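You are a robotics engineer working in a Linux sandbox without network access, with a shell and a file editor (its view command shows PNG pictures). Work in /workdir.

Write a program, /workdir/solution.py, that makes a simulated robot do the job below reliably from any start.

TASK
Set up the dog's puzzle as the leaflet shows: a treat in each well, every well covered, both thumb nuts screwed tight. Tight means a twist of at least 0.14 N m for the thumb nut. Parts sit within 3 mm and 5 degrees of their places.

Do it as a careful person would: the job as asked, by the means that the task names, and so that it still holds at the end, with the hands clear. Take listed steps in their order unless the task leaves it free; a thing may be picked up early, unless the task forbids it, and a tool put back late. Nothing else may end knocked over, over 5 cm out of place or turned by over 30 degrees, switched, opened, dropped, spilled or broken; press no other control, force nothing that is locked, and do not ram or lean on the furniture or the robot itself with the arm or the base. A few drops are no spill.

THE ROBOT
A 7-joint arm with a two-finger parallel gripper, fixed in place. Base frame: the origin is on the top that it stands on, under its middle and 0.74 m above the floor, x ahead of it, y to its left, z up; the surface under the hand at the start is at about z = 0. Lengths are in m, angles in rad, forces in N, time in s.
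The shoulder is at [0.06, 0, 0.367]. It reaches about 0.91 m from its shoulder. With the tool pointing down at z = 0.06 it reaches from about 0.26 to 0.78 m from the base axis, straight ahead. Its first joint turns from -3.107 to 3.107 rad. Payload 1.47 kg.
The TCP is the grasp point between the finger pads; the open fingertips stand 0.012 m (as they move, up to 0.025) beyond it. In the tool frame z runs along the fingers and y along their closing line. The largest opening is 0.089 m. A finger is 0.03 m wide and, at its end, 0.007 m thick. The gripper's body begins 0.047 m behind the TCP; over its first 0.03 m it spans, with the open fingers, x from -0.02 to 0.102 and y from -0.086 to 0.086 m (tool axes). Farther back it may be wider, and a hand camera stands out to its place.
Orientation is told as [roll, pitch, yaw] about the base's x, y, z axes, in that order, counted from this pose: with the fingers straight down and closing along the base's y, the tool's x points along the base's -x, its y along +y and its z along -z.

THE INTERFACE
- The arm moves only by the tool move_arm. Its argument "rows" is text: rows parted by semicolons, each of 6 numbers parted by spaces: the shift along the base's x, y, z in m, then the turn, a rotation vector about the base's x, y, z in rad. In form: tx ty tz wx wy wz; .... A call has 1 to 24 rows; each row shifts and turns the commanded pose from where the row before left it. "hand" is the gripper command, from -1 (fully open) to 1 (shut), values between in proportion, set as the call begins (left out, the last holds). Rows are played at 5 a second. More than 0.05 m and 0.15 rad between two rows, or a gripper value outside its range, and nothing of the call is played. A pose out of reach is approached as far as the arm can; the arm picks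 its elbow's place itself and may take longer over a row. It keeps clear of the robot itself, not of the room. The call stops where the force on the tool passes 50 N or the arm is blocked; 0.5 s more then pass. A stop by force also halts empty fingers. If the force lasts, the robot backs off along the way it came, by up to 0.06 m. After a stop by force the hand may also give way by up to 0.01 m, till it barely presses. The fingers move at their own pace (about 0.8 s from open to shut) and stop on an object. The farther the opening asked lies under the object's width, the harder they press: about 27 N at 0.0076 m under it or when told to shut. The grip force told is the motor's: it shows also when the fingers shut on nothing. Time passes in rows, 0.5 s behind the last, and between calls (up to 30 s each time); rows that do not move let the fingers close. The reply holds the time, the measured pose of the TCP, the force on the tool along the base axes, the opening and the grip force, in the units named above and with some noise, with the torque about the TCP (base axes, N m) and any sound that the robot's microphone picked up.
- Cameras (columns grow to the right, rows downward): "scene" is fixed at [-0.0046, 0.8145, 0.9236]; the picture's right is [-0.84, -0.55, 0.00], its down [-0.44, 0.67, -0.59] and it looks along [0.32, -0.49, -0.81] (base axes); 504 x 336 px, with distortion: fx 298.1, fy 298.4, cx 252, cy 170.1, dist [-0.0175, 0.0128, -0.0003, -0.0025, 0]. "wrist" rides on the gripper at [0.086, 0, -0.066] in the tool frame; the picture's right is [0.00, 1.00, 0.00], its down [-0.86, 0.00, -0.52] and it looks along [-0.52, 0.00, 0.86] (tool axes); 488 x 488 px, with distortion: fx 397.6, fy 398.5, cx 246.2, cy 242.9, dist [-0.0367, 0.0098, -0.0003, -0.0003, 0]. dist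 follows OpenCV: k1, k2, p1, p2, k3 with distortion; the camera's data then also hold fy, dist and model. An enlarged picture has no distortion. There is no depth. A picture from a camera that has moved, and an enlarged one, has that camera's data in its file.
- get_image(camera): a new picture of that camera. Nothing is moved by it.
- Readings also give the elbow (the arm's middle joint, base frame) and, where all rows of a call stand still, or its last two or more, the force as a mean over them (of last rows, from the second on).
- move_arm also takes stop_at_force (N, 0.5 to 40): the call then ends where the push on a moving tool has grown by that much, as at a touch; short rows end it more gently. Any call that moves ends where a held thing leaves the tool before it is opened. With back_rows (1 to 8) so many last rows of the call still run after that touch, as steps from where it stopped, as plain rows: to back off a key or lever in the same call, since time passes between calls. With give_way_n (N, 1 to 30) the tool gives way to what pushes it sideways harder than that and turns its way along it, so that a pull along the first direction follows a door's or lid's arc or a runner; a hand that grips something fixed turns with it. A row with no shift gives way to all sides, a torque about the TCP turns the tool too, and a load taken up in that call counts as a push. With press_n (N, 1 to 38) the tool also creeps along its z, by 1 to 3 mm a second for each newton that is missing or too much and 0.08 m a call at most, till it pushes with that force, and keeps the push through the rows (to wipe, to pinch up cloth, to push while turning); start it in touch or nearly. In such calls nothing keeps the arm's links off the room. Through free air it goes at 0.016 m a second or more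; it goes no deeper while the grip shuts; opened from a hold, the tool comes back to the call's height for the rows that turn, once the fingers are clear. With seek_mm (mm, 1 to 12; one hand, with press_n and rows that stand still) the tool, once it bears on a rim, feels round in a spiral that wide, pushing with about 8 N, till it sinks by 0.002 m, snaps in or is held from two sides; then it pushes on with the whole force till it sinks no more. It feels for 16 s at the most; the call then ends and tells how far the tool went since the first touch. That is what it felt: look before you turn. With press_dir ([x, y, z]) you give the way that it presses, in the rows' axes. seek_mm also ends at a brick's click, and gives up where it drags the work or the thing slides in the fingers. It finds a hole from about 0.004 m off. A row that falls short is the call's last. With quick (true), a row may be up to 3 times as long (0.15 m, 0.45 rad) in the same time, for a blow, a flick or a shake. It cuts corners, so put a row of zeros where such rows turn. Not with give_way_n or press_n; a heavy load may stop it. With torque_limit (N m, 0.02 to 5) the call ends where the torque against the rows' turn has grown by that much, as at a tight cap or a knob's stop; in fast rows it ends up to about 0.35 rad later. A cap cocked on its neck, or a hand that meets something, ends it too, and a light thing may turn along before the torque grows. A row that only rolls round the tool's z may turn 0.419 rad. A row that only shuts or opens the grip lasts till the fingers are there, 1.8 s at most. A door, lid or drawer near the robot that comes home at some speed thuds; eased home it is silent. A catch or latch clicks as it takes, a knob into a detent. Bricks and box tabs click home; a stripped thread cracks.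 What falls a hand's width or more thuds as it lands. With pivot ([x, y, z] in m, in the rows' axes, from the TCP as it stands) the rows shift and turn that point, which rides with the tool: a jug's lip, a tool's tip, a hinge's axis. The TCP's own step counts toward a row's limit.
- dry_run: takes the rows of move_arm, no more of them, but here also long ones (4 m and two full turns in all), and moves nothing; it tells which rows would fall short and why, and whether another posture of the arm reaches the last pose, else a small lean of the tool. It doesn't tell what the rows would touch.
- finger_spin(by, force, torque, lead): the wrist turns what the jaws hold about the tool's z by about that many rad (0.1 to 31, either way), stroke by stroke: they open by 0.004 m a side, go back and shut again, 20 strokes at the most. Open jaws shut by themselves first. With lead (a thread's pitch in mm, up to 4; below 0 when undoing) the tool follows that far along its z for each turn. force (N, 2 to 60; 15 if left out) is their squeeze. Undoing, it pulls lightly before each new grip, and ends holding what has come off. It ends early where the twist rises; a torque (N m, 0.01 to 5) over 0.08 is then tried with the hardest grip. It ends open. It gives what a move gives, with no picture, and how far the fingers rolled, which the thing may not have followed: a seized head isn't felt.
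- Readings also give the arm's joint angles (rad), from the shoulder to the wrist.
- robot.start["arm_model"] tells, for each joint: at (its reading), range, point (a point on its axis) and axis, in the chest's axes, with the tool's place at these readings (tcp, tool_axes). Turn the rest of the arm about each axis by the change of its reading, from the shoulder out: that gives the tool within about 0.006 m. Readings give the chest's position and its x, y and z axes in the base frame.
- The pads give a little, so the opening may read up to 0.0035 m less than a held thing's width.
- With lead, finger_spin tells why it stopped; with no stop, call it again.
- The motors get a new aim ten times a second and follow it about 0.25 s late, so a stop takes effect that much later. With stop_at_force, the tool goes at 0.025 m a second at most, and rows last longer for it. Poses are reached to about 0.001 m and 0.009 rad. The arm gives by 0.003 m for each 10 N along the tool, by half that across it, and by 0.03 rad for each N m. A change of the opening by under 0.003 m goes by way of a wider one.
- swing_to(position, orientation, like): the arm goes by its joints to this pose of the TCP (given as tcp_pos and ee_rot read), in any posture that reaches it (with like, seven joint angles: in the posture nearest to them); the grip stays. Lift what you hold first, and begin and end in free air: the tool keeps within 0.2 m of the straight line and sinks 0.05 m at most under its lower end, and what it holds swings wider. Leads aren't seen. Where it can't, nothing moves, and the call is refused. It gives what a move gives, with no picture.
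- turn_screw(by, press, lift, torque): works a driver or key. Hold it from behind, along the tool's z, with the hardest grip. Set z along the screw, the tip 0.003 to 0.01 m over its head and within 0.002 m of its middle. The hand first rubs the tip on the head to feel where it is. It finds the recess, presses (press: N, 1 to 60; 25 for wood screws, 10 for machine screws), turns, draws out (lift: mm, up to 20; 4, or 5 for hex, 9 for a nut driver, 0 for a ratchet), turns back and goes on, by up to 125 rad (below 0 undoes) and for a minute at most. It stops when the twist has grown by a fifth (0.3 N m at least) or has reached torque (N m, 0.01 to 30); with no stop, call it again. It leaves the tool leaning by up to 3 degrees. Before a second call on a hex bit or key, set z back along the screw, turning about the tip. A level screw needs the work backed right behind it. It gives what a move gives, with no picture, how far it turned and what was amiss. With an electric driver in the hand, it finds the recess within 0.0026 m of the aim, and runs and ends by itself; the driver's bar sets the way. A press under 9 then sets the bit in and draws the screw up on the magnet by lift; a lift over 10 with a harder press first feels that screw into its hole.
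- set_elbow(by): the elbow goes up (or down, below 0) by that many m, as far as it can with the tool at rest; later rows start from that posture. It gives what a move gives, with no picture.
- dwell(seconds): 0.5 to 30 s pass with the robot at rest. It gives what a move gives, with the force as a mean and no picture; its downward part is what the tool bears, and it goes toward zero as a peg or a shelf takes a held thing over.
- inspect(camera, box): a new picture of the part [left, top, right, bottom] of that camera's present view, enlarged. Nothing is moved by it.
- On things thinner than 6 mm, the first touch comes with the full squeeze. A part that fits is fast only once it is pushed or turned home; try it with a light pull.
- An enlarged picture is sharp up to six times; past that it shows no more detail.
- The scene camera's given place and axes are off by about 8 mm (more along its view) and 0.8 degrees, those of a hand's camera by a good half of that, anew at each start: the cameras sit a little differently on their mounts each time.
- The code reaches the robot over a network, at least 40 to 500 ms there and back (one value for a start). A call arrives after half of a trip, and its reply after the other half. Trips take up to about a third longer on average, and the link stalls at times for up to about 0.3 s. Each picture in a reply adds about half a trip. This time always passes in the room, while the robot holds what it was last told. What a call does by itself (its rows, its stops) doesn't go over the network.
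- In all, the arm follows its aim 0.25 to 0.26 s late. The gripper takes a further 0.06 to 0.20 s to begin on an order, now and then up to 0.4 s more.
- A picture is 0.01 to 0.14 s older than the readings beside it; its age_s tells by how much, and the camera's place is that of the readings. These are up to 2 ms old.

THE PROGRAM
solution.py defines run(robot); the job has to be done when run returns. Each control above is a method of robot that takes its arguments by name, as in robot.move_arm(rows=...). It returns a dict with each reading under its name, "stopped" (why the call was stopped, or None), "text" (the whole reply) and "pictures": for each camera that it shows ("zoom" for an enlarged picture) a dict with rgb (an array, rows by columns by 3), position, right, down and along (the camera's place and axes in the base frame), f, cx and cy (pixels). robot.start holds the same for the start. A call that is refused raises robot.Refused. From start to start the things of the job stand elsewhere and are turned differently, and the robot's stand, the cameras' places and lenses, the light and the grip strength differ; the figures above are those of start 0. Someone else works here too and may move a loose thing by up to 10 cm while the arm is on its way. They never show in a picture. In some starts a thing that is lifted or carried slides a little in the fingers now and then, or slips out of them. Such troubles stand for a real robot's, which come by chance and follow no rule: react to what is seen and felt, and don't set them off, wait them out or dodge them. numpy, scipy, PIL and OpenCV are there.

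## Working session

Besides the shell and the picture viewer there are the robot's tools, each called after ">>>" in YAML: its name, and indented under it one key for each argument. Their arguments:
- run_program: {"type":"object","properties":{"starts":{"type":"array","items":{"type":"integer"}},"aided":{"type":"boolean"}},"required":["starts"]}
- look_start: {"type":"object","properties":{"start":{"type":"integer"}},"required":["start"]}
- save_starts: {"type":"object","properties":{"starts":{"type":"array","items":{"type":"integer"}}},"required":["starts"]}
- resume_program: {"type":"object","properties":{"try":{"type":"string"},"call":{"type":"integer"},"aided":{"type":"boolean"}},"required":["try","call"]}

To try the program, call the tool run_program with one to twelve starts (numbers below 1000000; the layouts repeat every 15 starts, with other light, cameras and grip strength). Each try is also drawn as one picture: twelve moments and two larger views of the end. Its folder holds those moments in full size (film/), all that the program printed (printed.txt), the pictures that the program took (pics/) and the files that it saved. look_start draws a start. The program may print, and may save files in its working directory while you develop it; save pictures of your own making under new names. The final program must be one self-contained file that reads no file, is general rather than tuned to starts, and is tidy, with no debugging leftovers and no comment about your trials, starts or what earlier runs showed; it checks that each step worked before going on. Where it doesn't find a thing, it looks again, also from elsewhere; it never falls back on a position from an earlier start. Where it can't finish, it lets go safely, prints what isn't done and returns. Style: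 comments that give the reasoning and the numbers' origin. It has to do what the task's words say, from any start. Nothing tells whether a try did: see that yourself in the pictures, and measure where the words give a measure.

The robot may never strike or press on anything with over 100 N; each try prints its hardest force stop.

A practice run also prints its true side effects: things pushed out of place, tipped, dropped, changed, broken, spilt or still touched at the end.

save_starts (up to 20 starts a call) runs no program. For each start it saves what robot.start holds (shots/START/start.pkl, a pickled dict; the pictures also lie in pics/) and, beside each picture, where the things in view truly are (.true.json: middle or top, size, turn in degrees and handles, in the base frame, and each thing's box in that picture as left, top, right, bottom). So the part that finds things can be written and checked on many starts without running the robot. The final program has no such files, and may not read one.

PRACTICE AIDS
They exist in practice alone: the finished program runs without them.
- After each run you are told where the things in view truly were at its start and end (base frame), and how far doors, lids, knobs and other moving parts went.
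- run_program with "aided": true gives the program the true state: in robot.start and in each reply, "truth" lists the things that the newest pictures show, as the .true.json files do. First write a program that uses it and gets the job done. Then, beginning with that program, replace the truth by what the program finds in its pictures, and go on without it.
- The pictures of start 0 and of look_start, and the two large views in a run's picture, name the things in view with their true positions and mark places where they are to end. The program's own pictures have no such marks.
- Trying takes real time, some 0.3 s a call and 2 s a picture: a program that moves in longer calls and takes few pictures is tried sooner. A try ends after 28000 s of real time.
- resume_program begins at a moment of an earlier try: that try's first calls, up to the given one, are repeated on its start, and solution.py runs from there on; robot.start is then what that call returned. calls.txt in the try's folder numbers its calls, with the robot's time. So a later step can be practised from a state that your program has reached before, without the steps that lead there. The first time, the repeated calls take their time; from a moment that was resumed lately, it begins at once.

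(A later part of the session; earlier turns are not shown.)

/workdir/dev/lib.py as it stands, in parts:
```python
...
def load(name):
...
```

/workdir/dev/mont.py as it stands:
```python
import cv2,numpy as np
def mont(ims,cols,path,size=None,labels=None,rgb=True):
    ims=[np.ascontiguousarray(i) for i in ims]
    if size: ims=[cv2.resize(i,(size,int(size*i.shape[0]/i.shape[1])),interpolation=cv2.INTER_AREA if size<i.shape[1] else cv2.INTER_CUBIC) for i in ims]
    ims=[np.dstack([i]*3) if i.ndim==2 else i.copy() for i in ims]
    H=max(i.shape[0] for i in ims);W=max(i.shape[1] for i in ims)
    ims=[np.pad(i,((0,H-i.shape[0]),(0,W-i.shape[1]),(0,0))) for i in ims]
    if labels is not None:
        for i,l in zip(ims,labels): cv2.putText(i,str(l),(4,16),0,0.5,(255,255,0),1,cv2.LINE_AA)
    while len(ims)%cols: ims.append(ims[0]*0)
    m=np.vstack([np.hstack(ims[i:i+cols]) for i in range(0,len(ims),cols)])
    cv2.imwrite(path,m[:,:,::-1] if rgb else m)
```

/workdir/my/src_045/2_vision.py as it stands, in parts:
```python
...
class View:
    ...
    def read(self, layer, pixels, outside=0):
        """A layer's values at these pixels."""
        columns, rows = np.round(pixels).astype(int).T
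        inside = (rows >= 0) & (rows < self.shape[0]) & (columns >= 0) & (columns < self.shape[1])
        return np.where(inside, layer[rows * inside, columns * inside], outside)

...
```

```bash
cd /workdir && sed -n 1,330p src/5_job.py
```

```text
# -------------------------------------------------------------------------------------- job
FINGER_ROOM = 0.016  # the fingers open by this much more than the handle is wide
NUT_GAP = 0.030 + FINGER_ROOM
TIGHT = 0.2  # N m: the task's 0.14, and twice the noise of the torque's reading


def grip_pose(kind, yaw, tip, lean=0.0):
    """The tool's pose in a part's frame, with the fingers' lowest corners at the height tip."""
    tool = tool_pose((0, 0, 0), yaw, lean)
    reach = tip_reach(kind.width(tool))
    corner = moved(tool, (-np.sign(lean) * FINGER_HALF, 0, reach))
    # Leaning pads cover more of the handle when it lies nearer to their lowest corner.
    anchor = moved(tool, (-1.2 * FINGER_HALF * np.clip(lean, -0.5, 0.5), 0, reach))
    tool[:3, 3] = -anchor[0], -anchor[1], tip - corner[2]
    return tool


def setting_lean(kind, grip):
    """The tool's lean for setting down a part held by this grip, and the tilt that the part then keeps.

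    Beyond these leans the camera, or the box on the hand's other side, would meet the table.
    """
    up = grip[2, :3]
    if abs(up[1]) > 0.7:
        return 0.0, np.pi / 2
    wanted = wrap(np.arctan2(up[0], -up[2]) - 0.15, np.pi if kind is TREAT else 2 * np.pi) + 0.15
    lean = np.clip(wanted, -0.6, 0.9)
    return lean, abs(wanted - lean)


def righting_grips(thing):
    """The costs and poses of the grips on a fallen part; those that can stand it upright cost least."""
    kind = thing.kind
    middle = (0, 0, np.vstack(kind.base or kind.handle)[:, 2].max() / 2)
    closings = [pose(middle, yaw) for yaw in np.linspace(0, 2 * np.pi, 24 if kind.round else 4, endpoint=False)]
    if kind is TREAT:  # it can also be taken by its flat faces
        closings += [pose(middle, roll=side * np.pi / 2) for side in (-1, 1)]
    for closing, lean in itertools.product(closings, 0.15 * np.arange(-20, 22)):
        grip = closing @ tool_pose((0, 0, 0), 0, lean)
        tool = thing.pose @ grip
        slant, roll = tilt_of(tool @ DOWN), abs(tool[2, 1])
        if slant > 0.9 or roll > 0.5 or kind.width(grip) > FULL_GAP - 0.02:
            continue
        last_lean, tilt = setting_lean(kind, grip)
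        # A shallower grip leaves more room under the fingertips.
        for short in (0, 0.004, 0.009, 0.014)[:2 if kind.base else 4]:
            if tilt_of(grip @ DOWN) < FROM_BELOW:
                choice = grip_pose(kind, yaw_of(closing), kind.handle_foot + 0.003 + short, lean)
            else:
                choice = backed(grip, tip_reach(kind.width(grip)) - 0.006 + short)
            # A treat that sticks out of a well is taken by that end.
            for shift in (0, -0.012, 0.012)[:3 if kind is TREAT else 1]:
                shifted_grip = pose((shift, 0, 0)) @ choice
                if bite(kind, shifted_grip) > 0.004:
                    yield (abs(last_lean) + 3 * tilt + 0.3 * slant + 3 * roll + 150 * (short + abs(shift)),
                           shifted_grip)


def bite(kind, grip):
    """How far the widest places of a part reach in between the pads, on the worse side."""
    corners = moved(inverse(grip), kind.taken_by(grip))
    depths = np.minimum(tip_reach(kind.width(grip)) - corners[:, 2], FINGER_HALF + 0.006 - np.abs(corners[:, 0]))
    return min(depths[across > across.max() - 0.0007].max() for across in (corners[:, 1], -corners[:, 1]))


def lowest_tip(tool, gap):
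    return moved(tool, np.vstack(finger_solids(gap)))[:, 2].min()


def stand_off(tool):
    """Where the hand waits before a grip, with the fingertips well over the handle."""
    return raised(backed(tool, 0.03), 0.015)


def usable(tool):
    return within_reach(tool) and abs(swivel_of(tool)) < MOST_SWIVEL


def cramped(tool):
    """The arm meets its own column once the back of the hand is within 0.2 m of its axis."""
    return radius_of(backed(tool, 0.247)[:3, 3]) < 0.225


def variants(kind, target):
    """The poses in which a part is equally right at its place."""
    step = kind.symmetry or np.pi / 6
    return [target @ pose(yaw=turn) for turn in np.arange(0, 2 * np.pi - 0.01, step)]


def way_in(slot):
    """The pose, in the board's frame, at which the hand lets go of a slot's part."""
    if slot.kind is TREAT:  # the fingers do not fit into a well, so they stop just over its rim
        return raised(slot.pose, DECK + 0.0015 - TREAT.tip - WELL_FLOOR)
    if slot.kind is SLIDER:  # it only goes in where the channel has no lips
        return pose((0, CHANNEL_Y, DECK))
    return slot.pose


def in_place(slot):
    """Whether a part lies at its slot, with a third of the task's 3 mm and 5 degrees to spare."""
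    if slot.kind is BLOCK:  # its gap holds it
        return True
    if slot.kind is TREAT:  # it is in its well in any case, so the job does not wait for it
        return apart(slot.lying, slot.pose) < 0.002 or slot.draws > 1
    if slot.kind is NUT:
        return slot.lying[2, 3] < STUD_SHOULDER + 0.003
    turn = wrap(yaw_of(slot.lying) - yaw_of(slot.pose), slot.kind.symmetry)
    return apart(slot.lying, slot.pose) < 0.002 and abs(turn) < np.radians(3.3)


def cluttered(view, thing, tool, gap):
    """The share of the ground under the fingertips that is not bare table, such as the tray."""
    across = (-gap / 2 - 0.009, -gap / 2, gap / 2, gap / 2 + 0.009)
    tips = moved(tool, cuboid(np.linspace(-0.017, 0.017, 5), across, [tip_reach(gap)]))
    bare = view.table | view.paint(thing.kind.solids, thing.pose, 3)
    return 1 - view.read(bare, view.project(tips * (1, 1, 0)), True).mean()


def opening(thing, grip):
    """The gap with which the fingers go round a part; less for one that may have fallen into a corner."""
    return thing.kind.width(grip) + FINGER_ROOM / (1 + thing.fallen)


class Job:
    def __init__(self, robot):
        self.robot = robot
        self.arm = Arm(robot)
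        self.scene = Scene(robot, self.arm)

    # Choosing grips

    def room(self, tool, hand, obstacles):
        """The room round the hand at a grip and on its way there; below zero if unusable."""
        if not (usable(tool) and usable(stand_off(tool))):
            return -1.0
        return min(obstacles.clearance(tool, hand), obstacles.clearance(stand_off(tool), hand))

    def placings(self, kind, grip, slot):
        """The costs and poses, in the board's frame, of the ways to fit a part held by this grip."""
        scene = self.scene
        obstacles = scene.obstacles()
        hand = hand_points(kind.width(grip) + FINGER_ROOM)
        choices = []
        for target in variants(kind, way_in(slot)):
            tool = scene.board @ target @ grip
            room = self.room(tool, hand, obstacles)
            if room > 0:
                choices.append((swivel_of(tool) ** 2 + 100 * max(0, 0.01 - room), target))
        return sorted(choices, key=lambda choice: choice[0])

    def grips(self, thing, slot, view):
        """The grips for a part, best first, each with whether it can be fitted in that grip.

        A part too far off or too near the stand for an upright grip is taken at a lean, to be
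        set down at a better place.
        """
        kind, obstacles = thing.kind, self.scene.obstacles(thing)
        quarter = np.arange(4) * np.pi / 2
        around = np.arange(24) * np.pi / 12

        def ranked(choices):
            ranks = []
            for cost, grip in choices:
                tool, gap = thing.pose @ grip, opening(thing, grip)
                room = self.room(tool, hand_points(gap), obstacles)
                if room > 0.0025 * thing.fallen and not cramped(tool):
                    cost += 0.3 * swivel_of(tool) ** 2 + 200 * max(0, 0.01 - room)
                    ranks.append((cost + (0 if thing.fallen else 4 * cluttered(view, thing, tool, gap)), grip))
            return sorted(ranks, key=lambda rank: rank[0])

        if thing.fallen:
            yield from ((grip, False) for _, grip in ranked(righting_grips(thing))[:20])
            return
        yaws = around if kind.round else quarter[::2]
        if kind is COVER:
            yaws = np.pi + np.linspace(-1.2, 1.2, 9)  # so that the camera sees its eye in the hand
        ranks = []
        for cost, grip in ranked([(0, grip_pose(kind, yaw, kind.tip)) for yaw in yaws]):
            ranks += [(cost + 0.3 * more, grip) for more, _ in self.placings(kind, grip, slot)[:1]]
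        for _, grip in sorted(ranks, key=lambda rank: rank[0])[:3]:
            yield grip, True
        for lean in (0, 0.15, 0.3, 0.45, 0.6, 0.65, 0.75, 0.9):
            choices = [(0, grip_pose(kind, yaw, max(kind.handle_foot + 0.003, kind.tip - lean / 100), side * lean))
                       for yaw in (around if kind.round else quarter) for side in {np.sign(lean), -np.sign(lean)}]
            for _, grip in ranked(choices)[:3]:
                yield grip, False

    # Taking and setting down

    def reach_for(self, thing, slot, view):
        """Brings the open hand over a part; gives the grip, and whether it is one to fit it in."""
        arm, scene = self.arm, self.scene
        obstacles = scene.obstacles()
        for afresh in (False, True):
            if afresh:  # at the edge of the reach, the elbow's place decides
                arm.unwind(obstacles, scene.hand())
            for grip, final in self.grips(thing, slot, view):
                tool, gap = thing.pose @ grip, opening(thing, grip)
                if (not any(np.allclose(grip, failed) for failed in thing.failed)
                        and arm.travel(stand_off(tool), obstacles, scene.hand(gap), [tool, stand_off(tool)], gap)):
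                    return grip, final
        thing.failed = ()
        if thing.fallen or thing.tries > 1:
            self.nudge(thing)
        raise Setback(f"the {thing.kind.name} cannot be reached")

    def pick(self, thing, slot, view):
        """Takes a part up; tells whether the grip is one to fit it in."""
        arm, scene, kind = self.arm, self.scene, thing.kind
        grip, final = self.reach_for(thing, slot, view)
        gap = opening(thing, grip)
        note("grip", kind.name, grip, final)
        if not thing.fallen and not scene.measure(thing, [view, scene.picture()], last=True):
            thing.fallen = thing.tries > 1  # on its side, it may have looked upright in one view
            raise Setback(f"the {kind.name} has been moved")
        tool = thing.pose @ grip
        thing.failed += (grip,)
        if kind is TREAT and not thing.fallen and cluttered(view, thing, tool, gap) > 0.1:
            tool = raised(tool, max(0, TRAY_RIM + 0.0015 - lowest_tip(tool, gap)))
        arm.line(stand_off(tool))
        if arm.touch(tool, step=0.003):
            # The tray's rim may stop a finger a little early, which leaves grip enough.
            short = np.linalg.norm(arm.aim[:3, 3] - tool[:3, 3])
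            arm.line(backed(arm.aim, 0.002))
            if short > 0.004:
                arm.line(stand_off(tool))
                raise Setback(f"the fingers met something over the {kind.name}")
        arm.grip(0)
        note("closed", arm.gap, kind.width(grip), arm.reply["grasp_force"], arm.reply["wrist_force"])
        # The pads give by up to 3.5 mm.
        if not -0.006 < arm.gap - kind.width(grip) < 0.003:
            self.let_go(gap)
            raise Setback(f"the fingers missed the {kind.name}")
        scene.loose.remove(thing)
        scene.held = Thing(kind, inverse(arm.tool) @ thing.pose)
        scene.held.pose[1, 3] = inverse(grip)[1, 3]  # the closing fingers centre it
        scene.taken = scene.held.pose
        self.check_hold(arm.line(stand_off(tool), 0.012))
        return final and not arm.turned_over

    def nudge(self, thing):
        """Draws a part that no grip fits along under the shut fingers.

        A treat goes into the well that it leans in and is pressed flat; all else goes towards more room.
        """
        arm, scene = self.arm, self.scene
        corners = moved(thing.pose, thing.kind.corners)
        top = corners[corners[:, 2] > corners[:, 2].max() - 0.002].mean(axis=0)
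        way = min(moved(scene.board, [(x, y, 0) for x, y in WELLS]) - top, key=np.linalg.norm) * (1, 1, 0)
        into_well = thing.kind is TREAT and np.linalg.norm(way) < 0.035
        if not into_well:
            others = scene.obstacles(thing)
            ways = sorted(disc(0.03, 0, corners=8), key=lambda way: -sum(
                others.distance(top[None] + way + (0, 0, up)) for up in (0, 0.06)))  # for the part and the hand
            way = ways[thing.tries % 3]
        obstacles, hand = scene.obstacles(), hand_points(0)
        # If there is room, the hand is upright with the fingertips' long side along the way.
        for lean, turn in itertools.product((0, 0.4, 0.8), np.pi / 4 * np.array([0, 4, 1, 5, 3, 7, 2, 6])):
            tool = tool_pose(top, np.arctan2(way[1], way[0]) + turn, lean)
            tool = tool @ pose((np.sign(lean) * FINGER_HALF, 0, -tip_reach(0)))
            ends = raised(tool, 0.006), pose(way) @ raised(tool, 0.006)
            if (all(self.room(end, hand, obstacles) > 0 and not cramped(end) for end in ends)
                    and arm.travel(stand_off(tool), obstacles, hand, [tool, ends[1]], 0.0)):
                if arm.touch(raised(tool, -0.006), 2.0, 0.002):
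                    arm.drag(way)
                if into_well:
                    arm.touch(raised(arm.aim, DECK - 0.002 - lowest_tip(arm.aim, 0)), 6.0, 0.002)
                arm.line(stand_off(arm.aim))
                arm.grip(0.04)
                return

    def check_hold(self, stopped=None):
        """It is a setback if the last move was cut short, or if the part has left the fingers."""
        if stopped or self.dropped():
            raise Setback(stopped or "the part has slipped out of the fingers")

    def dropped(self):
        return self.scene.held is not None and self.arm.gap < 0.006  # no handle is that thin

    def let_go(self, gap=None):
        """Opens the fingers and draws the hand back."""
        arm = self.arm
        arm.grip(min(FULL_GAP, arm.gap + FINGER_ROOM) if gap is None else gap)
        self.scene.held = None
        arm.back_off(stand_off(arm.aim))

    def free_places(self):
        """Bare places on the table that the upright hand reaches with ease, the roomiest first."""
        scene = self.scene
        places = np.array([around_shoulder(bearing, radius, 0) for radius in np.arange(0.3, 0.63, 0.02)
                           for bearing in np.arange(-1.8, 1.8, 0.02 / radius)])
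        obstacles = scene.obstacles()
        choices = []
        for place in places:
            for radius in (0.10, 0.08, 0.06, 0.045):
                ring = np.vstack([disc(share * radius, 0, *place[:2], 12) for share in (0.3, 0.65, 1)])
                if (np.any([view.read(view.table, view.project(ring)) for view in scene.overview], axis=0).all()
                        and obstacles.distance(ring + (0, 0, 0.02)) > 0.01):
                    choices.append((apart(pose(place), scene.board) - 6 * radius, radius, place))
                    break
        return [(radius, place) for _, radius, place in sorted(choices, key=lambda choice: choice[0])]

    def set_down(self):
        """Puts the held part on a bare place, from where it can be taken afresh."""
        arm, scene = self.arm, self.scene
        held, obstacles = scene.held, scene.obstacles()
        lean, tilt = setting_lean(held.kind, inverse(held.pose))
        rest = tool_pose((0, 0, 0), 0, lean) @ held.pose
        corners = moved(rest, held.kind.corners)
        middle = np.r_[(corners.min(axis=0) + corners.max(axis=0))[:2] / 2, corners[:, 2].min()]
        extent = np.linalg.norm((corners - middle)[:, :2], axis=1).max()
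        opened = hand_points(arm.gap + FINGER_ROOM)
        # A hand that leans far outward turns its wrist over, so such a one leans sideways.
        swivel = 1.7 if lean > 0.65 else 0.0

        def grounded(tool):
            lowest = min(moved(tool @ held.pose, held.kind.corners)[:, 2].min(), moved(tool, opened)[:, 2].min())
            return raised(tool, -lowest)

        for radius, place in self.free_places():
            if radius < extent + 0.015 + 0.02 * (tilt > 0.4):
                continue
            targets = [pose(place, yaw) @ pose(-middle) @ rest for yaw in np.arange(12) * np.pi / 6]
            if held.kind is COVER and not swivel:  # with its eye away from the robot, as it will be taken
                targets = [target for target in targets if np.cos(yaw_of(target) - bearing_of(place)) > -0.3]
            tool = grounded(min((target @ inverse(held.pose) for target in targets),
                                key=lambda tool: abs(abs(swivel_of(tool)) - swivel)))
            if (self.room(tool, opened, obstacles) > 0.002
```

```bash
cd /workdir && sed -n 330,645p src/5_job.py; cat dev/explore_only.py; cat dev/t_leant.py; cat dev/t_first.py; cat dev/hooks.py; cat mk.sh
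```

```text
            if (self.room(tool, opened, obstacles) > 0.002
                    and arm.travel(raised(tool, 0.05), obstacles, scene.hand(), [tool])):
                break
        else:
            raise Setback("there is no bare place to set a part down")
        scene.measure_held(scene.picture())
        tool = grounded(tool)
        self.check_hold(arm.line(raised(tool, 0.025)))
        arm.touch(raised(tool, -0.004), step=0.002)
        lying = tool @ held.pose
        thing = Thing(held.kind, pose((*lying[:2, 3], 0), yaw_of(lying)))
        if tilt > 0.4:  # from less than that, each part falls back on its foot
            thing.pose, thing.fallen = lying, True
        scene.loose.append(thing)
        self.let_go()
        return thing

    def fetch(self, slot):
        """Ends with a part for this slot in the hand, in a grip to fit it in."""
        scene = self.scene
        scene.search(slot.kind)
        things = [thing for thing in scene.loose if thing.kind is slot.kind]
        if not things:
            raise Stuck(f"no {slot.kind.name} was found")
        # What has fallen may lie in the way of the others.
        thing = min(things, key=lambda thing: (
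            not thing.fallen, thing.tries // 2 + apart(thing.pose, scene.board) - thing.match))
        for _ in range(5):
            thing, view = scene.examine(thing)
            if thing.fallen and scene.fell_into_well(thing):
                raise Setback("the treat has fallen into a well")
            if self.pick(thing, slot, view):
                return
            thing = self.set_down()
        raise Setback(f"no grip was found to fit the {slot.kind.name} in")

    # Fitting

    def bring(self, slot, height, targets=None):
        """Brings the held part to that height over its way in; gives its pose and the tool's at the bottom."""
        arm, scene = self.arm, self.scene
        for _ in range(3):
            grip = inverse(scene.held.pose)
            for target in targets or [target for _, target in self.placings(slot.kind, grip, slot)]:
                tool = scene.board @ target @ grip
                # The way there passes over the knobs, which stand 0.031 m over the deck.
                if arm.travel(raised(tool, height + 0.03), scene.obstacles(), scene.hand(), [tool],
                              rolling=slot.kind is NUT):
                    break
            else:
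                raise Setback(f"the place of the {slot.name} cannot be reached")
            for _ in range(2):  # once from above, and again from close by
                self.check_hold()
                view = scene.picture()
                if not scene.measure_held(view):
                    raise Setback(f"the {slot.kind.name} is not in the hand as it was taken")
                if not scene.track_board(view):
                    break
                tool = scene.board @ target @ inverse(scene.held.pose)
                if tilt_of(tool @ DOWN) > {NUT: 0.04, TREAT: 0.25}.get(slot.kind, 0.08):
                    raise Setback(f"the {slot.kind.name} has turned in the fingers")
                if arm.touch(raised(tool, height), step=0.005):
                    self.check_hold(arm.line(raised(tool, height + 0.03)))
                    raise Setback(f"the {slot.kind.name} met something over the board")
            else:
                return target, tool
            scene.follow_board()
        raise Setback("the board is not where it was")

    def lower(self, tool):
        """Lowers the held part till it bears; gives how far it then is over where it should be."""
        self.arm.touch(raised(tool, -0.003))
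        note("lowered", self.arm.tool[:3, 3] - tool[:3, 3], self.arm.reply["wrist_force"], self.arm.reply["stopped"])
        self.check_hold()
        return self.arm.tool[2, 3] - tool[2, 3]

    def put_treat(self, slot):
        target, tool = self.bring(slot, 0.02)
        if self.arm.touch(tool, step=0.002) and self.arm.aim[2, 3] > tool[2, 3] + 0.003:
            self.check_hold(self.arm.line(raised(tool, 0.04)))
            raise Setback("the treat met the rim of its well")
        self.check_hold()
        slot.lying = raised(target, WELL_FLOOR - target[2, 3])
        self.let_go(self.arm.gap + 0.008)

    def centre(self, slot):
        """Draws a treat that has landed aside to the middle of its well; the shut fingertips fit in there."""
        arm, scene = self.arm, self.scene
        slot.draws += 1
        tool = min((scene.board @ slot.lying @ grip_pose(TREAT, yaw, TREAT.height) for yaw in (0, np.pi)),
                   key=lambda tool: np.linalg.norm(turn_between(arm.aim, tool)))
        way = scene.board[:3, :2] @ (slot.pose - slot.lying)[:2, 3]
        if usable(tool) and arm.travel(stand_off(tool), scene.obstacles(), scene.hand(0), [tool], 0.0):
            if not arm.touch(raised(tool, 0.003), step=0.003) and arm.touch(raised(tool, -0.003), 2.0):
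                arm.drag(way)
                slot.lying = pose(slot.pose[:3, 3], yaw_of(slot.lying))
            arm.back_off(stand_off(arm.aim))
            arm.grip(0.04)

    def put_lid(self, slot):
        """Lays a slider or the block into the channel, or a cover's eye over its stud."""
        height = (STUD_TOP if slot.kind is COVER else RAIL) - DECK + 0.003
        target, tool = self.bring(slot, height)
        # There is about a millimetre of play. Where it bears on a rim, try as far to each side.
        for aside in ((0, 0), (0, 1), (0, -1), (1, 0), (-1, 0), (1, 1), (-1, -1), (1, -1), (-1, 1)):
            trial = pose(self.scene.board[:3, :2] @ aside * 0.001) @ tool
            if any(aside):
                self.check_hold(self.arm.follow([raised(self.arm.aim, 0.002), raised(trial, height)]))
            if self.lower(trial) < 0.0035:
                slot.lying = target
                self.let_go()
                return
        self.check_hold(self.arm.line(raised(tool, height + 0.03)))
        raise Setback(f"the {slot.name} does not go into its place")

    def push(self, slot):
        """Pushes a lid to its slot with one open finger, which leaves it free to follow its guide."""
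        arm, scene, kind = self.arm, self.scene, slot.kind
        way = slot.pose[:3, 3] - slot.lying[:3, 3]
        along = slot.pose[:3, 1 if kind is COVER else 0]  # a cover swings, the others slide
        way = along * (way @ along)
        obstacles, choices = scene.obstacles(), []
        for side, skew in itertools.product((-1, 1), (0, -0.25, 0.25, -0.5, 0.5)):
            grip = grip_pose(kind, (0 if kind is COVER else np.pi / 2) + (side < 0) * np.pi + skew, kind.tip)
            gap = kind.width(grip) + FINGER_ROOM
            start = scene.board @ slot.lying @ grip
            slack = FINGER_ROOM / 2 / np.cos(skew)
            end = pose(scene.board[:3, :3] @ (way + slack * along * np.sign(way @ along))) @ start
            hand = hand_points(gap)
            if self.room(start, hand, obstacles) > 0 and self.room(end, hand, scene.fixtures()) > 0:
                choices.append((swivel_of(start) ** 2 + 8 * abs(skew), start, end, gap))
        for _, start, end, gap in sorted(choices, key=lambda choice: choice[0]):
            if arm.travel(stand_off(start), obstacles, scene.hand(gap), [start, end], gap):
                break
        else:
            raise Setback(f"the {slot.name} cannot be reached")
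        if not arm.touch(start, step=0.004):
            arm.touch(end, 4.0, 0.003)
            left = inverse(scene.board)[:3, :3] @ (end[:3, 3] - arm.tool[:3, 3])
            note("pushed", way, left, arm.reply["wrist_force"], arm.reply["stopped"])
            if left @ way < way @ way:
                slot.lying = pose(way - along * (left @ along)) @ slot.lying
            arm.line(pose((start[:3, 3] - end[:3, 3]) / apart(start, end) * 0.004) @ arm.aim)
        arm.back_off(stand_off(arm.aim))

    def stroke(self, slot):
        """The widest clear stroke round a stud: the tool's first pose in the board's frame, and the turn."""
        scene = self.scene
        polar = to_polar(scene.board @ slot.pose @ grip_pose(NUT, 0, NUT.tip))
        obstacles, hand = scene.obstacles(slot), hand_points(NUT_GAP)
        runs = [[]]
        widest = 2.0 if polar[1] < FOLDED else 2.5  # an elbow that is aside shifts the last joint's range
        for swivel in np.arange(widest, -widest - 0.01, -0.1):  # clockwise from above, as a nut is screwed on
            tool = from_polar([*polar[:3], swivel, 0, 0])
            if obstacles.clearance(tool, hand) > 0.002:
                runs[-1].append(tool)
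            else:
                runs.append([])
        run = max(runs, key=len)
        if len(run) < 6:
            raise Setback(f"there is no room to turn the {slot.name}")
        # Up to half a turn, finger_spin makes one stroke from where the hand is.
        run = run[max(0, len(run) - 29) // 2:][:29]
        return inverse(scene.board) @ run[0], 0.1 * (len(run) - 1)

    def catch_thread(self, slot, turn):
        """Turns the held nut on its stud under a light push; tells whether it then resists a light pull."""
        arm, stud = self.arm, self.scene.board @ slot.pose
        arm.rub([stud @ pose(yaw=-angle) @ inverse(stud) @ arm.aim for angle in np.linspace(0, turn, 14)])
        self.check_hold()
        return arm.touch(raised(arm.aim, 0.004), 2.0)

    def put_nut(self, slot):
        """Sets a nut on its stud and screws it on; it is not let go of before the thread holds it."""
        scene = self.scene
        start, turn = self.stroke(slot)
        target = pose(slot.pose[:3, 3], yaw_of(start @ scene.held.pose))
        for _ in range(3):
            _, tool = self.bring(slot, STUD_TOP - STUD_SHOULDER + 0.003, [target])
            if abs(scene.held.pose[0, 3]) > 0.0015:
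                raise Setback("the thumb nut is off the axis that the hand turns about")
            height = self.lower(tool)
            if self.catch_thread(slot, turn / 2):
                slot.lying, scene.held = raised(slot.pose, height - PITCH * turn / (4 * np.pi)), None
                self.screw(slot, turn / 2)
                return
            note("not caught")
        raise Setback(f"the {slot.name} does not catch its thread")

    def screw(self, slot, begun=0.0):
        """Turns a nut stroke by stroke till its twist has risen; the hand may have begun the first by so much."""
        arm, scene = self.arm, self.scene
        start, turn = self.stroke(slot)
        height = slot.lying[2, 3] - STUD_SHOULDER
        if not begun:
            tool = raised(scene.board @ start, height)
            if not arm.travel(stand_off(tool), scene.obstacles(slot), scene.hand(NUT_GAP), [tool], NUT_GAP, True):
                raise Setback(f"the {slot.name} cannot be reached")
            if arm.touch(tool, step=0.004):
                arm.line(stand_off(tool))
                raise Setback(f"the fingers met something over the {slot.name}")
        # The thread is good for six turns; eight are allowed.
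        for angle in [max(0.1, turn - begun)] + [turn] * int(16 * np.pi / turn):
            reply = arm.take(self.robot.finger_spin(by=angle, force=15, torque=TIGHT, lead=1000 * PITCH))
            height = max(0, height - PITCH * reply["fingers rolled"] / (2 * np.pi))
            slot.lying = raised(slot.pose, height)
            note("spin", reply["fingers rolled"], reply["strokes"], arm.gap, height, inverse(scene.board @ slot.pose)[:3] @ arm.tool[:, 3], reply["stopped"])
            if arm.aside:  # the elbow creeps up during a stroke
                arm.lower_elbow()
            if reply["stopped"] or arm.gap < NUT_GAP - 0.01:
                break
            dragged = apart(arm.tool, scene.board @ start) > 0.0025
            arm.follow(polar_path([arm.polar, to_polar(raised(scene.board @ start, height))]))
            if dragged and scene.track_board(scene.picture()):  # a stroke off the axis drags the board
                arm.line(raised(scene.board @ start, height))
        slot.tight = "rose to the torque" in (reply["stopped"] or "")
        self.let_go(NUT_GAP)

    def check(self, slot):
        """Looks at a part that has been put on the board, and sets it right if need be."""
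        scene = self.scene
        sides = [0.0, 1.3, -1.3]
        for _ in range(8):
            view = scene.picture()
            if not scene.track_board(view):
                scene.follow_board()
            elif scene.measure_fitted(slot, view):
                if in_place(slot) and (slot.kind is not NUT or slot.tight):
                    slot.done = True
                    return
                {TREAT: self.centre, NUT: self.screw}.get(slot.kind, self.push)(slot)
                continue
            if not sides:
                scene.loose.append(Thing(slot.kind, scene.board @ slot.lying, fallen=True))
                slot.lying = None
                raise Setback(f"the {slot.name} is not where it was put")
            scene.look_at(moved(scene.board, slot.lying[:3, 3]), 0.2, sides.pop(0), 0.45)
        raise Setback(f"the {slot.name} does not come to its place")

    # The whole job

    def fill(self, slot):
        if slot.lying is None:
            self.fetch(slot)
            {TREAT: self.put_treat, NUT: self.put_nut}.get(slot.kind, self.put_lid)(slot)
        if not slot.done:
            self.check(slot)

    def review(self):
        """A look over the whole board; what is not clearly in place there is checked again."""
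        scene = self.scene
        view = scene.follow_board(0.3)
        for slot in scene.slots:
            if slot.kind is not TREAT and not (scene.measure_fitted(slot, view) and in_place(slot)):
                slot.done = False

    def recover(self):
        """Frees the hand after a setback, and marks where a part has slipped out of it."""
        arm, scene = self.arm, self.scene
        if self.dropped():
            place = (arm.tool @ scene.held.pose)[:2, 3]
            scene.loose.append(Thing(scene.held.kind, pose((*place, 0)), fallen=True))
            scene.held = None
            arm.grip(0.04)
        elif scene.held:
            self.set_down()

    def persist(self, step, *arguments):
        """Tries a step till it works; later attempts also take ways on which the wrist turns over."""
        for attempt in range(12):
            self.arm.choosy = attempt < 3
            try:
                if attempt > 2 and folded(self.arm.aim):  # the arm may be in its own way
                    self.arm.lower_elbow()
                self.recover()
                return step(*arguments)
            except (*SETBACKS, self.robot.Refused) as setback:
                note("setback", str(setback))
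                print(f"Setback: {setback}.")
                reason = setback
        raise Stuck(reason)

    def fill_all(self):
        for slot in self.scene.slots:
            if not slot.done:
                self.persist(self.fill, slot)

    def do(self):
        self.scene.explore()
        self.fill_all()
        self.persist(self.review)
        self.fill_all()

    def withdraw(self):
        """Leaves the hand empty and well over the table."""
        arm = self.arm
        with contextlib.suppress(Stuck):
            self.persist(lambda: None)
        if self.scene.held:  # no bare place can be reached, so it is laid on what is below
            with contextlib.suppress(Setback):
                arm.touch(raised(arm.aim, -arm.aim[2, 3]), step=0.004)
            self.let_go()
        arm.back_off(raised(arm.aim, max(0, TRAVEL + 0.03 - arm.aim[2, 3])))


def run(robot):
    job = Job(robot)
    try:
        job.do()
        print("The puzzle is set up.")
    except Exception as reason:  # whatever the cause, the hand is freed and what is left is told
        print(f"Stopped: {reason}. Not done:", ", ".join(slot.name for slot in job.scene.slots if not slot.done))
    job.withdraw()

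def _do(self):
    self.scene.explore()
Job.do=_do
exec(open('dev/lib.py').read())
import os,re
np.set_printoptions(precision=2,suppress=True,linewidth=220)
n=0;sw=0
for r in sys.argv[1:]:
  for d in sorted(glob.glob(f'runs/{r}*')):
    if not os.path.exists(d+'/log.pkl'): continue
    try: L=pickle.load(open(d+'/log.pkl','rb'))
    except Exception: continue
    n+=1
    lf=[x[2] for x in L['notes'] if x[1].startswith('leaflet')]
    j0=np.array(L['start']['joint angles']); out=[]; prev=L['start']
    for e in L['log']:
        t=e['reply'].get('text','')
        m=re.search(r'.*leant.*',t)
        if m and e['call']!='get_image': out.append(f"  {e['n']} {e['call']} {e['stack'][:4]} {m.group(0)} {np.array(e['reply']['tcp_pos'])}")
        if e['call']=='swing_to':
            sw+=1
            w=LEAFLET_DEPTH+0.01-moved(inverse(lf[-1]),prev['tcp_pos'])[1] if lf else np.nan
            if abs(prev['joint angles'][2])>1.5 or e['reply']['stopped'] or w<0.3: out.append(f"  {e['n']} swing wall {w:.2f} from {np.array(prev['joint angles'])} {(e['reply']['stopped'] or '')[:40]}")
        if 'joint angles' in e['reply']: prev=e['reply']
    mir=np.mean([abs(e['reply']['joint angles'][2])>2 for e in L['log'] if 'joint angles' in e['reply']])
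    if out or abs(j0[2])>1.5: print(d[5:],j0[:3],'mirrored share %.2f'%mir); print('\n'.join(out[:5]))
    del L
print(n,'runs',sw,'swings')
exec(open('dev/lib.py').read())
np.set_printoptions(precision=2,suppress=True,linewidth=220)
L=pickle.load(open(f'runs/{sys.argv[1]}/log.pkl','rb'))
s=L['start']; print(s['tcp_pos'],s['joint angles'],s['elbow'])
for e in L['log'][int(sys.argv[3]) if len(sys.argv)>3 else 0:int(sys.argv[2])]:
    r=e['reply']
    if 'tcp_pos' in r and e['call']!='get_image':
        print(e['n'],e['call'],e['stack'][1],np.array(r['tcp_pos']),np.array(r['joint angles']),np.array(r['elbow']),(r['stopped'] or '')[:70],'LEANT' if 'leant' in r['text'] else '',r['text'].split('\n')[-1][:90] if e['call']=='set_elbow' else '')
    elif e['call']=='dry_run' and 'every' not in r['text']: print(e['n'],'dry',r['text'][:100])

# ---- dev hooks
import pickle as _pk, time as _tm, traceback as _tb
_LOG=[]
_real_run=run
class _Spy:
    def __init__(s,rb): s._rb=rb; s.start=rb.start; s.Refused=rb.Refused; s.last=rb.start
    def __getattr__(s,n):
        f=getattr(s._rb,n)
        def g(**k):
            r=f(**k)
            import sys
            st=[]; fr=sys._getframe(1)
            while fr and len(st)<5: st.append(fr.f_code.co_name); fr=fr.f_back
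            if 'tcp_pos' in r: s.last=r
            _LOG.append(dict(n=len(_LOG)+1,call=n,args=k,stack=st,reply=r,gap=s.last['finger_gap']))
            return r
        return g
def run(robot):
    np.set_printoptions(precision=1,suppress=True,linewidth=160)
    try: _real_run(_Spy(robot))
    except Exception: print(_tb.format_exc()[-420:])
    finally: _pk.dump(dict(start=robot.start,log=_LOG,notes=_NOTES,cases=_CASES),open('log.pkl','wb'))
_NOTES=[]
def _plain(a):
    if isinstance(a,(list,tuple)): return [_plain(x) for x in a]
    if isinstance(a,Fit): return dict(share=round(float(a.share),2),misfit=round(float(a.misfit),2),values=a.values.copy())
    if isinstance(a,np.ndarray): return a.copy()
    if isinstance(a,(Thing,Slot,Kind,Exception)): return str(getattr(a,'name',None) or getattr(getattr(a,'kind',None),'name',None) or a)
    return a
def note(*a):
    _NOTES.append([len(_LOG)]+_plain(a))
    if a[0] in ('setback','not caught'): print(len(_LOG),'' if a[0]=='setback' else a[0],end='')
_t0=_tm.time()
_CASES=[]
_pic=Scene.picture
def _picture(self):
    v=_pic(self); v.n=len(_LOG); return v
Scene.picture=_picture
def _pack(a):
    if isinstance(a,View): return ('view',a.n)
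    if isinstance(a,Slot): return ('slot',a.name)
    if isinstance(a,Thing): return ('thing',a.kind.name,a.pose.copy(),a.match)
    if isinstance(a,Kind): return ('kind',a.name)
    if isinstance(a,list): return ('list',[_pack(x) for x in a])
    return ('raw',a)
def _snap(name):
    f=getattr(Scene,name)
    def g(self,*a,**k):
        c=lambda x: None if x is None else x.copy()
        st=dict(n=len(_LOG),name=name,leaflet=c(self.leaflet),board=c(self.board),mount=self.camera.mount.copy(),gains=self.camera.gains.copy(),
                slots=[(c(s.lying),s.tight,s.done) for s in self.slots],held=_pack(self.held),taken=c(self.taken),loose=_pack(self.loose),args=_pack(list(a)),kw=k)
        _CASES.append(st)
        r=f(self,*a,**k); st['result']=r if isinstance(r,(bool,np.bool_)) else None
        return r
    setattr(Scene,name,g)
for _n in ('measure','measure_held','measure_fitted','track_board','notice','examine_fallen'): _snap(_n)
#!/bin/bash
cd /workdir
if [ "$1" = dev ]; then cat src/*.py $2 dev/hooks.py > solution.py; else cat src/*.py | grep -v '^ *note(' > solution.py; fi
python3 -m py_compile solution.py
```

```bash
cd /workdir && cat dev/lib.py && python3 - <<'EOF'
exec(open('dev/lib.py').read())
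np.set_printoptions(precision=2,suppress=True,linewidth=200)
import os
for d in sorted(glob.glob('shots/*'),key=lambda s:int(s.split('/')[1])):
    s=pickle.load(open(d+'/start.pkl','rb'))
    print(d[6:],np.array(s['tcp_pos']),np.array(s['ee_rot']),np.array(s['joint angles']),np.array(s['elbow']))
EOF
```

```text
import sys,pickle,glob
sys.path.insert(0,'dev')
from mont import mont
def note(*a): pass
for f in sorted(glob.glob('src/*.py')): exec(open(f).read())
np.set_printoptions(precision=1,suppress=True,linewidth=200)
class Lazy(dict):
    def __getitem__(s,n):
        e,last,cam=dict.__getitem__(s,n)
        v=View(list(e['reply']['pictures'].values())[0],cam,reading_pose(last),e['gap']); v.truth=e['reply'].get('truth'); v.n=n
        return v
def load(name):
    L=pickle.load(open(sorted(glob.glob(f'runs/{name}*'),key=len)[0]+'/log.pkl','rb'))
    cam=Camera(L['start']); V=Lazy()
    last=L['start']
    for e in L['log']:
        if 'tcp_pos' in e['reply']: last=e['reply']
        if e['call'] in('get_image','inspect'): V[e['n']]=(e,last,cam)
    cam.balance([V[n] for n in list(V)[:5]])
    for n in L['notes']:
        if n[1]=='calibration': cam.mount=cam.mount@twist(n[2]['values'][:6])
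    return L,cam,V
def overlay(view,items,scale=3,box=None):
    im=cv2.resize(np.clip(view.rgb*view.camera.gains*1.3,0,255).astype(np.uint8),None,fx=scale,fy=scale,interpolation=cv2.INTER_CUBIC)
    for px,col in items:
        for p in px: cv2.circle(im,tuple(np.round((p+0.5)*scale-0.5).astype(int)),1,col,-1)
    if box: im=im[box[1]*scale:box[3]*scale,box[0]*scale:box[2]*scale]
    return im
def part_px(view,kind,frame):
    T=inverse(view.pose)@frame; p,_=outline(view,kind.solids,T); return view.pixels(moved(T,p))
def finger_px(view):
    T=inverse(view.pose)@view.tool; p,_=outline(view,finger_solids(view.gap),T); return view.pixels(moved(T,p))
KN={k.name:k for k in KINDS}
def restore(L,cam,V,c):
    """a Scene in the state of a logged case, and the call's arguments"""
    sc=Scene.__new__(Scene); sc.camera=cam; cam.mount=c['mount']; cam.gains=c['gains']
    sc.slots=leaflet_steps(); sc.leaflet=c['leaflet']; sc.leaflet_margin=0.006; sc.board=c['board']; sc.taken=c['taken']
    for s,(l,t,d) in zip(sc.slots,c['slots']): s.lying,s.tight,s.done=(None if l is None else l.copy()),t,d
    def un(a):
        if a[0]=='view': return V[a[1]]
        if a[0]=='slot': return [s for s in sc.slots if s.name==a[1]][0]
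        if a[0]=='thing': return Thing(KN[a[1]],a[2].copy(),a[3])
        if a[0]=='kind': return KN[a[1]]
        if a[0]=='list': return [un(x) for x in a[1]]
        return a[1]
    sc.held=un(c['held']); sc.loose=un(c['loose'])
    return sc,un(c['args'])
def case(name,n,what):
    L,cam,V=load(name)
    return restore(L,cam,V,[c for c in L['cases'] if c['n']==n and c['name']==what][0])
0 [ 0.46 -0.02  0.26] [0. 0. 0.] [ 1.42 -0.73 -1.32  2.33 -0.78  1.16 -2.59] [ 0.08 -0.19  0.59]
1 [0.38 0.09 0.36] [0. 0. 0.] [ 1.24 -0.72 -0.76  2.38 -0.49  1.36 -2.41] [ 0.04 -0.17  0.61]
2 [ 0.48 -0.24  0.26] [-0.  0.  0.] [-0.83  0.12  0.31  2.11 -0.05  0.92  2.65] [ 0.13 -0.05  0.66]
3 [ 0.36 -0.38  0.3 ] [0. 0. 0.] [-0.87  0.08 -0.03  2.02  0.    1.05  2.25] [ 0.11 -0.06  0.65]
4 [ 0.34 -0.19  0.28] [0. 0. 0.] [-0.94 -0.4   0.33  2.56  0.15  0.97  2.42] [0.03 0.06 0.66]
5 [ 0.46 -0.17  0.27] [0. 0. 0.] [-0.48 -0.05  0.09  2.26  0.01  0.94  2.75] [ 0.1  -0.01  0.66]
6 [ 0.19 -0.32  0.26] [0. 0. 0.] [-1.25 -0.32  0.08  2.59  0.03  0.88  1.94] [0.05 0.04 0.66]
7 [ 0.41 -0.28  0.31] [0. 0. 0.] [-0.72 -0.04  0.05  2.13  0.    1.05  2.47] [ 0.09 -0.03  0.66]
8 [ 0.27 -0.35  0.28] [0. 0. 0.] [-1.1  -0.14  0.07  2.34  0.01  0.94  2.1 ] [ 0.07 -0.01  0.66]
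9 [ 0.17 -0.49  0.26] [0. 0. 0.] [-1.28  0.17 -0.07  2.02  0.01  0.95  1.78] [ 0.08 -0.1   0.65]
10 [ 0.42 -0.01  0.32] [0. 0. 0.] [ 1.21 -0.76 -1.02  2.36 -0.65  1.31 -2.6 ] [ 0.04 -0.18  0.6 ]
11 [0.24 0.28 0.31] [0. 0. 0.] [ 0.86 -0.46  0.12  2.52  0.06  1.08 -2.2 ] [ 0.   -0.06  0.65]
12 [ 0.46 -0.02  0.3 ] [0. 0. 0.] [ 1.5   1.04 -1.91  2.25  0.96  1.48  2.33] [0.13 0.24 0.53]
13 [0.37 0.13 0.26] [0. 0. 0.] [ 1.17 -0.5  -0.75  2.59 -0.41  0.97 -2.42] [ 0.05 -0.11  0.64]
14 [ 0.27 -0.25  0.31] [0. 0. 0.] [-0.97 -0.46  0.09  2.52  0.05  1.09  2.23] [0.02 0.07 0.65]
15 [0.35 0.33 0.28] [0. 0. 0.] [ 0.74 -0.04  0.1   2.22  0.01  0.95 -2.3 ] [0.09 0.03 0.66]
16 [ 0.4  -0.25  0.27] [0. 0. 0.] [-0.7  -0.07  0.08  2.31  0.01  0.9   2.51] [ 0.08 -0.02  0.66]
17 [ 0.42 -0.15  0.33] [0. 0. 0.] [-0.81 -0.29  0.4   2.3   0.12  1.11  2.65] [0.05 0.04 0.66]
18 [ 0.41 -0.29  0.31] [0. 0. 0.] [-0.75 -0.03  0.05  2.14  0.    1.03  2.44] [ 0.09 -0.03  0.66]
19 [ 0.42 -0.17  0.35] [0. 0. 0.] [-0.84 -0.28  0.36  2.24  0.11  1.16  2.6 ] [0.05 0.03 0.66]
20 [ 0.31 -0.4   0.26] [0. 0. 0.] [-0.97  0.1  -0.04  2.13  0.01  0.92  2.13] [ 0.1  -0.07  0.65]
21 [0.5  0.01 0.29] [0. 0. 0.] [-1.52  0.67  1.75  2.15 -0.71  1.22 -2.59] [ 0.12 -0.17  0.6 ]
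22 [0.45 0.28 0.32] [0. 0. 0.] [ 0.47  0.05  0.16  1.99 -0.01  1.1  -2.51] [0.12 0.04 0.65]
23 [ 0.23 -0.38  0.28] [0. 0. 0.] [-1.22 -0.13  0.06  2.34  0.01  0.93  1.98] [ 0.07 -0.01  0.67]
24 [ 0.41 -0.13  0.34] [0. 0. 0.] [-0.78 -0.35  0.37  2.31  0.14  1.16  2.66] [0.04 0.05 0.66]
25 [ 0.39 -0.01  0.35] [-0. -0.  0.] [ 1.28 -1.03 -0.92  2.37 -0.76  1.57 -2.45] [ 0.03 -0.23  0.54]
26 [0.3  0.38 0.34] [ 0.  0. -0.] [ 0.9  -0.08  0.11  2.09  0.01  1.13 -2.14] [0.07 0.02 0.66]
27 [ 0.39 -0.24  0.35] [0. 0. 0.] [-0.7  -0.2   0.07  2.19  0.02  1.15  2.5 ] [0.05 0.01 0.67]
28 [ 0.46 -0.04  0.34] [0. 0. 0.] [ 1.42  1.07 -2.    2.16  0.93  1.61  2.27] [0.14 0.24 0.53]
29 [0.46 0.03 0.34] [ 0.  0. -0.] [ 1.47 -0.69 -1.15  2.2  -0.64  1.33 -2.53] [ 0.09 -0.17  0.6 ]
30 [0.46 0.02 0.28] [0. 0. 0.] [ 1.35 -0.53 -1.2   2.33 -0.56  1.09 -2.66] [ 0.08 -0.14  0.63]
31 [0.49 0.19 0.26] [0. 0. 0.] [ 0.17  0.09  0.26  2.13 -0.03  0.92 -2.7 ] [0.13 0.03 0.65]
32 [ 0.41 -0.28  0.31] [0. 0. 0.] [-0.73 -0.04  0.04  2.14  0.    1.05  2.46] [ 0.09 -0.03  0.66]
33 [ 0.46 -0.07  0.29] [0. 0. 0.] [-1.72 -0.94  1.26  2.27  0.9   1.38  2.26] [0.14 0.22 0.55]
34 [0.44 0.03 0.3 ] [0. 0. 0.] [ 1.3  -0.61 -1.07  2.36 -0.58  1.18 -2.58] [ 0.06 -0.15  0.62]
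```

```bash
cd /workdir && ls runs | tail -40; python3 dev/t_first.py 046_start312 45
```

```text
039_start61
040_start300
040_start301
040_start302
040_start303
040_start304
040_start305
040_start306
040_start307
040_start308
040_start309
040_start310
040_start311
041_start16
041_start20
041_start23
042_start16
042_start20
042_start23
043_start50
043_start53
043_start54
043_start55
044_start50
044_start53
044_start54
045_start312
045_start313
045_start314
045_start315
045_start316
045_start317
045_start318
045_start319
045_start320
045_start321
045_start322
045_start323
046_start312
047_start0
[0.4614, -0.0387, 0.3332] [1.431, 1.065, -1.99, 2.175, 0.927, 1.588, 2.281] [0.1425, 0.237, 0.5268]
1 move_arm survey [ 0.46 -0.04  0.46] [ 1.66  0.64 -2.16  1.9   0.52  1.63  1.1 ] [0.09 0.15 0.62]   
2 move_arm survey [ 0.46 -0.04  0.46] [ 2.02  0.41 -2.33  1.92  0.29  1.52 -0.27] [0.05 0.09 0.65]   
3 set_elbow travel [ 0.46 -0.04  0.46] [ 2.22  0.35 -2.47  1.92  0.21  1.5  -0.2 ] [0.05 0.07 0.66]   chest axes: [[1.0, 0.0, 0.0], [0.0, 1.0, 0.0], [0.0, 0.0, 1.0]]
5 move_arm go [ 0.09 -0.39  0.5 ] [ 1.2   0.78 -2.84  2.38  0.37  0.95 -0.29] [0.14 0.15 0.61]   
7 set_elbow travel [ 0.09 -0.39  0.5 ] [ 1.37  0.75 -2.95  2.39  0.23  0.92 -0.18] [0.1  0.16 0.62]   chest axes: [[1.0, 0.0, 0.0], [0.0, 1.0, 0.0], [0.0, 0.0, 1.0]]
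9 move_arm go [ 0.35 -0.27  0.5 ] [ 1.7   0.84 -2.69  2.37  0.57  1.03 -0.44] [0.06 0.19 0.6 ]   
11 set_elbow travel [ 0.35 -0.27  0.5 ] [ 1.7   0.84 -2.69  2.37  0.57  1.03 -0.44] [0.06 0.19 0.6 ]   chest axes: [[1.0, 0.0, 0.0], [0.0, 1.0, 0.0], [0.0, 0.0, 1.0]]
13 move_arm go [ 0.45 -0.    0.5 ] [ 1.83  1.17 -2.49  2.31  1.04  1.44 -0.79] [0.02 0.25 0.52]   
15 set_elbow travel [ 0.45 -0.    0.5 ] [ 1.83  1.17 -2.49  2.31  1.04  1.44 -0.79] [0.02 0.25 0.52]   chest axes: [[1.0, 0.0, 0.0], [0.0, 1.0, 0.0], [0.0, 0.0, 1.0]]
17 move_arm go [0.34 0.27 0.5 ] [ 1.99  1.57 -2.61  2.26  1.39  2.05 -0.98] [-0.03  0.28  0.41]   
19 set_elbow travel [0.35 0.27 0.5 ] [ 1.99  1.57 -2.61  2.26  1.39  2.05 -0.98] [-0.03  0.28  0.41]   chest axes: [[1.0, 0.0, 0.0], [0.0, 1.0, 0.0], [0.0, 0.0, 1.0]]
21 move_arm unwind [0.34 0.26 0.44] [ 1.87  1.44 -2.38  1.92  1.08  2.24 -1.03] [0.01 0.28 0.44]   
22 swing_to travel [0.35 0.24 0.43] [ 1.79  1.19 -2.23  1.89  1.07  2.29 -1.03] [0.04 0.26 0.5 ] the force on the tool passed its limit at 50 N (the readings are from  LEANT 
24 move_arm go [0.09 0.39 0.5 ] [ 2.01  1.83 -3.    2.27  1.85  2.75 -0.94] [-0.06  0.27  0.34]  LEANT 
26 set_elbow travel [0.09 0.39 0.5 ] [ 2.01  1.83 -3.    2.27  1.85  2.75 -0.94] [-0.06  0.27  0.34]   stops so far: 1, the hardest at 50 N
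28 move_arm unwind [0.09 0.38 0.44] [ 2.02  1.78 -2.85  1.84  1.38  2.85 -1.31] [-0.06  0.27  0.36]   
29 swing_to travel [0.09 0.38 0.44] [ 1.48 -0.33  0.01  2.05  0.01  1.43 -0.01] [ 0.06 -0.04  0.66]   
31 move_arm go [ 0.4  -0.12  0.37] [ 0.28 -0.92 -0.56  2.73 -0.74  0.79  0.55] [-0.13 -0.08  0.58]   
32 move_arm go [ 0.4  -0.12  0.37] [ 0.27 -0.92 -0.56  2.73 -0.74  0.79  0.55] [-0.13 -0.08  0.58]   
34 set_elbow travel [ 0.4  -0.12  0.37] [-0.07 -0.82 -0.26  2.77 -0.36  0.64  0.26] [-0.12 -0.    0.6 ]   stops so far: 1, the hardest at 50 N
36 move_arm go [ 0.44 -0.15  0.23] [-0.56 -0.01  0.31  2.34 -0.35  0.95  2.13] [ 0.11 -0.01  0.66]   
39 move_arm go [ 0.45 -0.16  0.14] [-0.67  0.2   0.28  2.44 -0.11  0.51  0.95] [ 0.15 -0.05  0.64]   
42 move_arm go [ 0.44 -0.14  0.19] [-0.58 -0.11  0.24  2.72  0.09  0.23 -0.07] [0.08 0.   0.66]   
45 move_arm go [ 0.45 -0.14  0.14] [-0.52  0.15  0.16  2.52  0.14  0.41 -1.04] [ 0.15 -0.04  0.65]   
```

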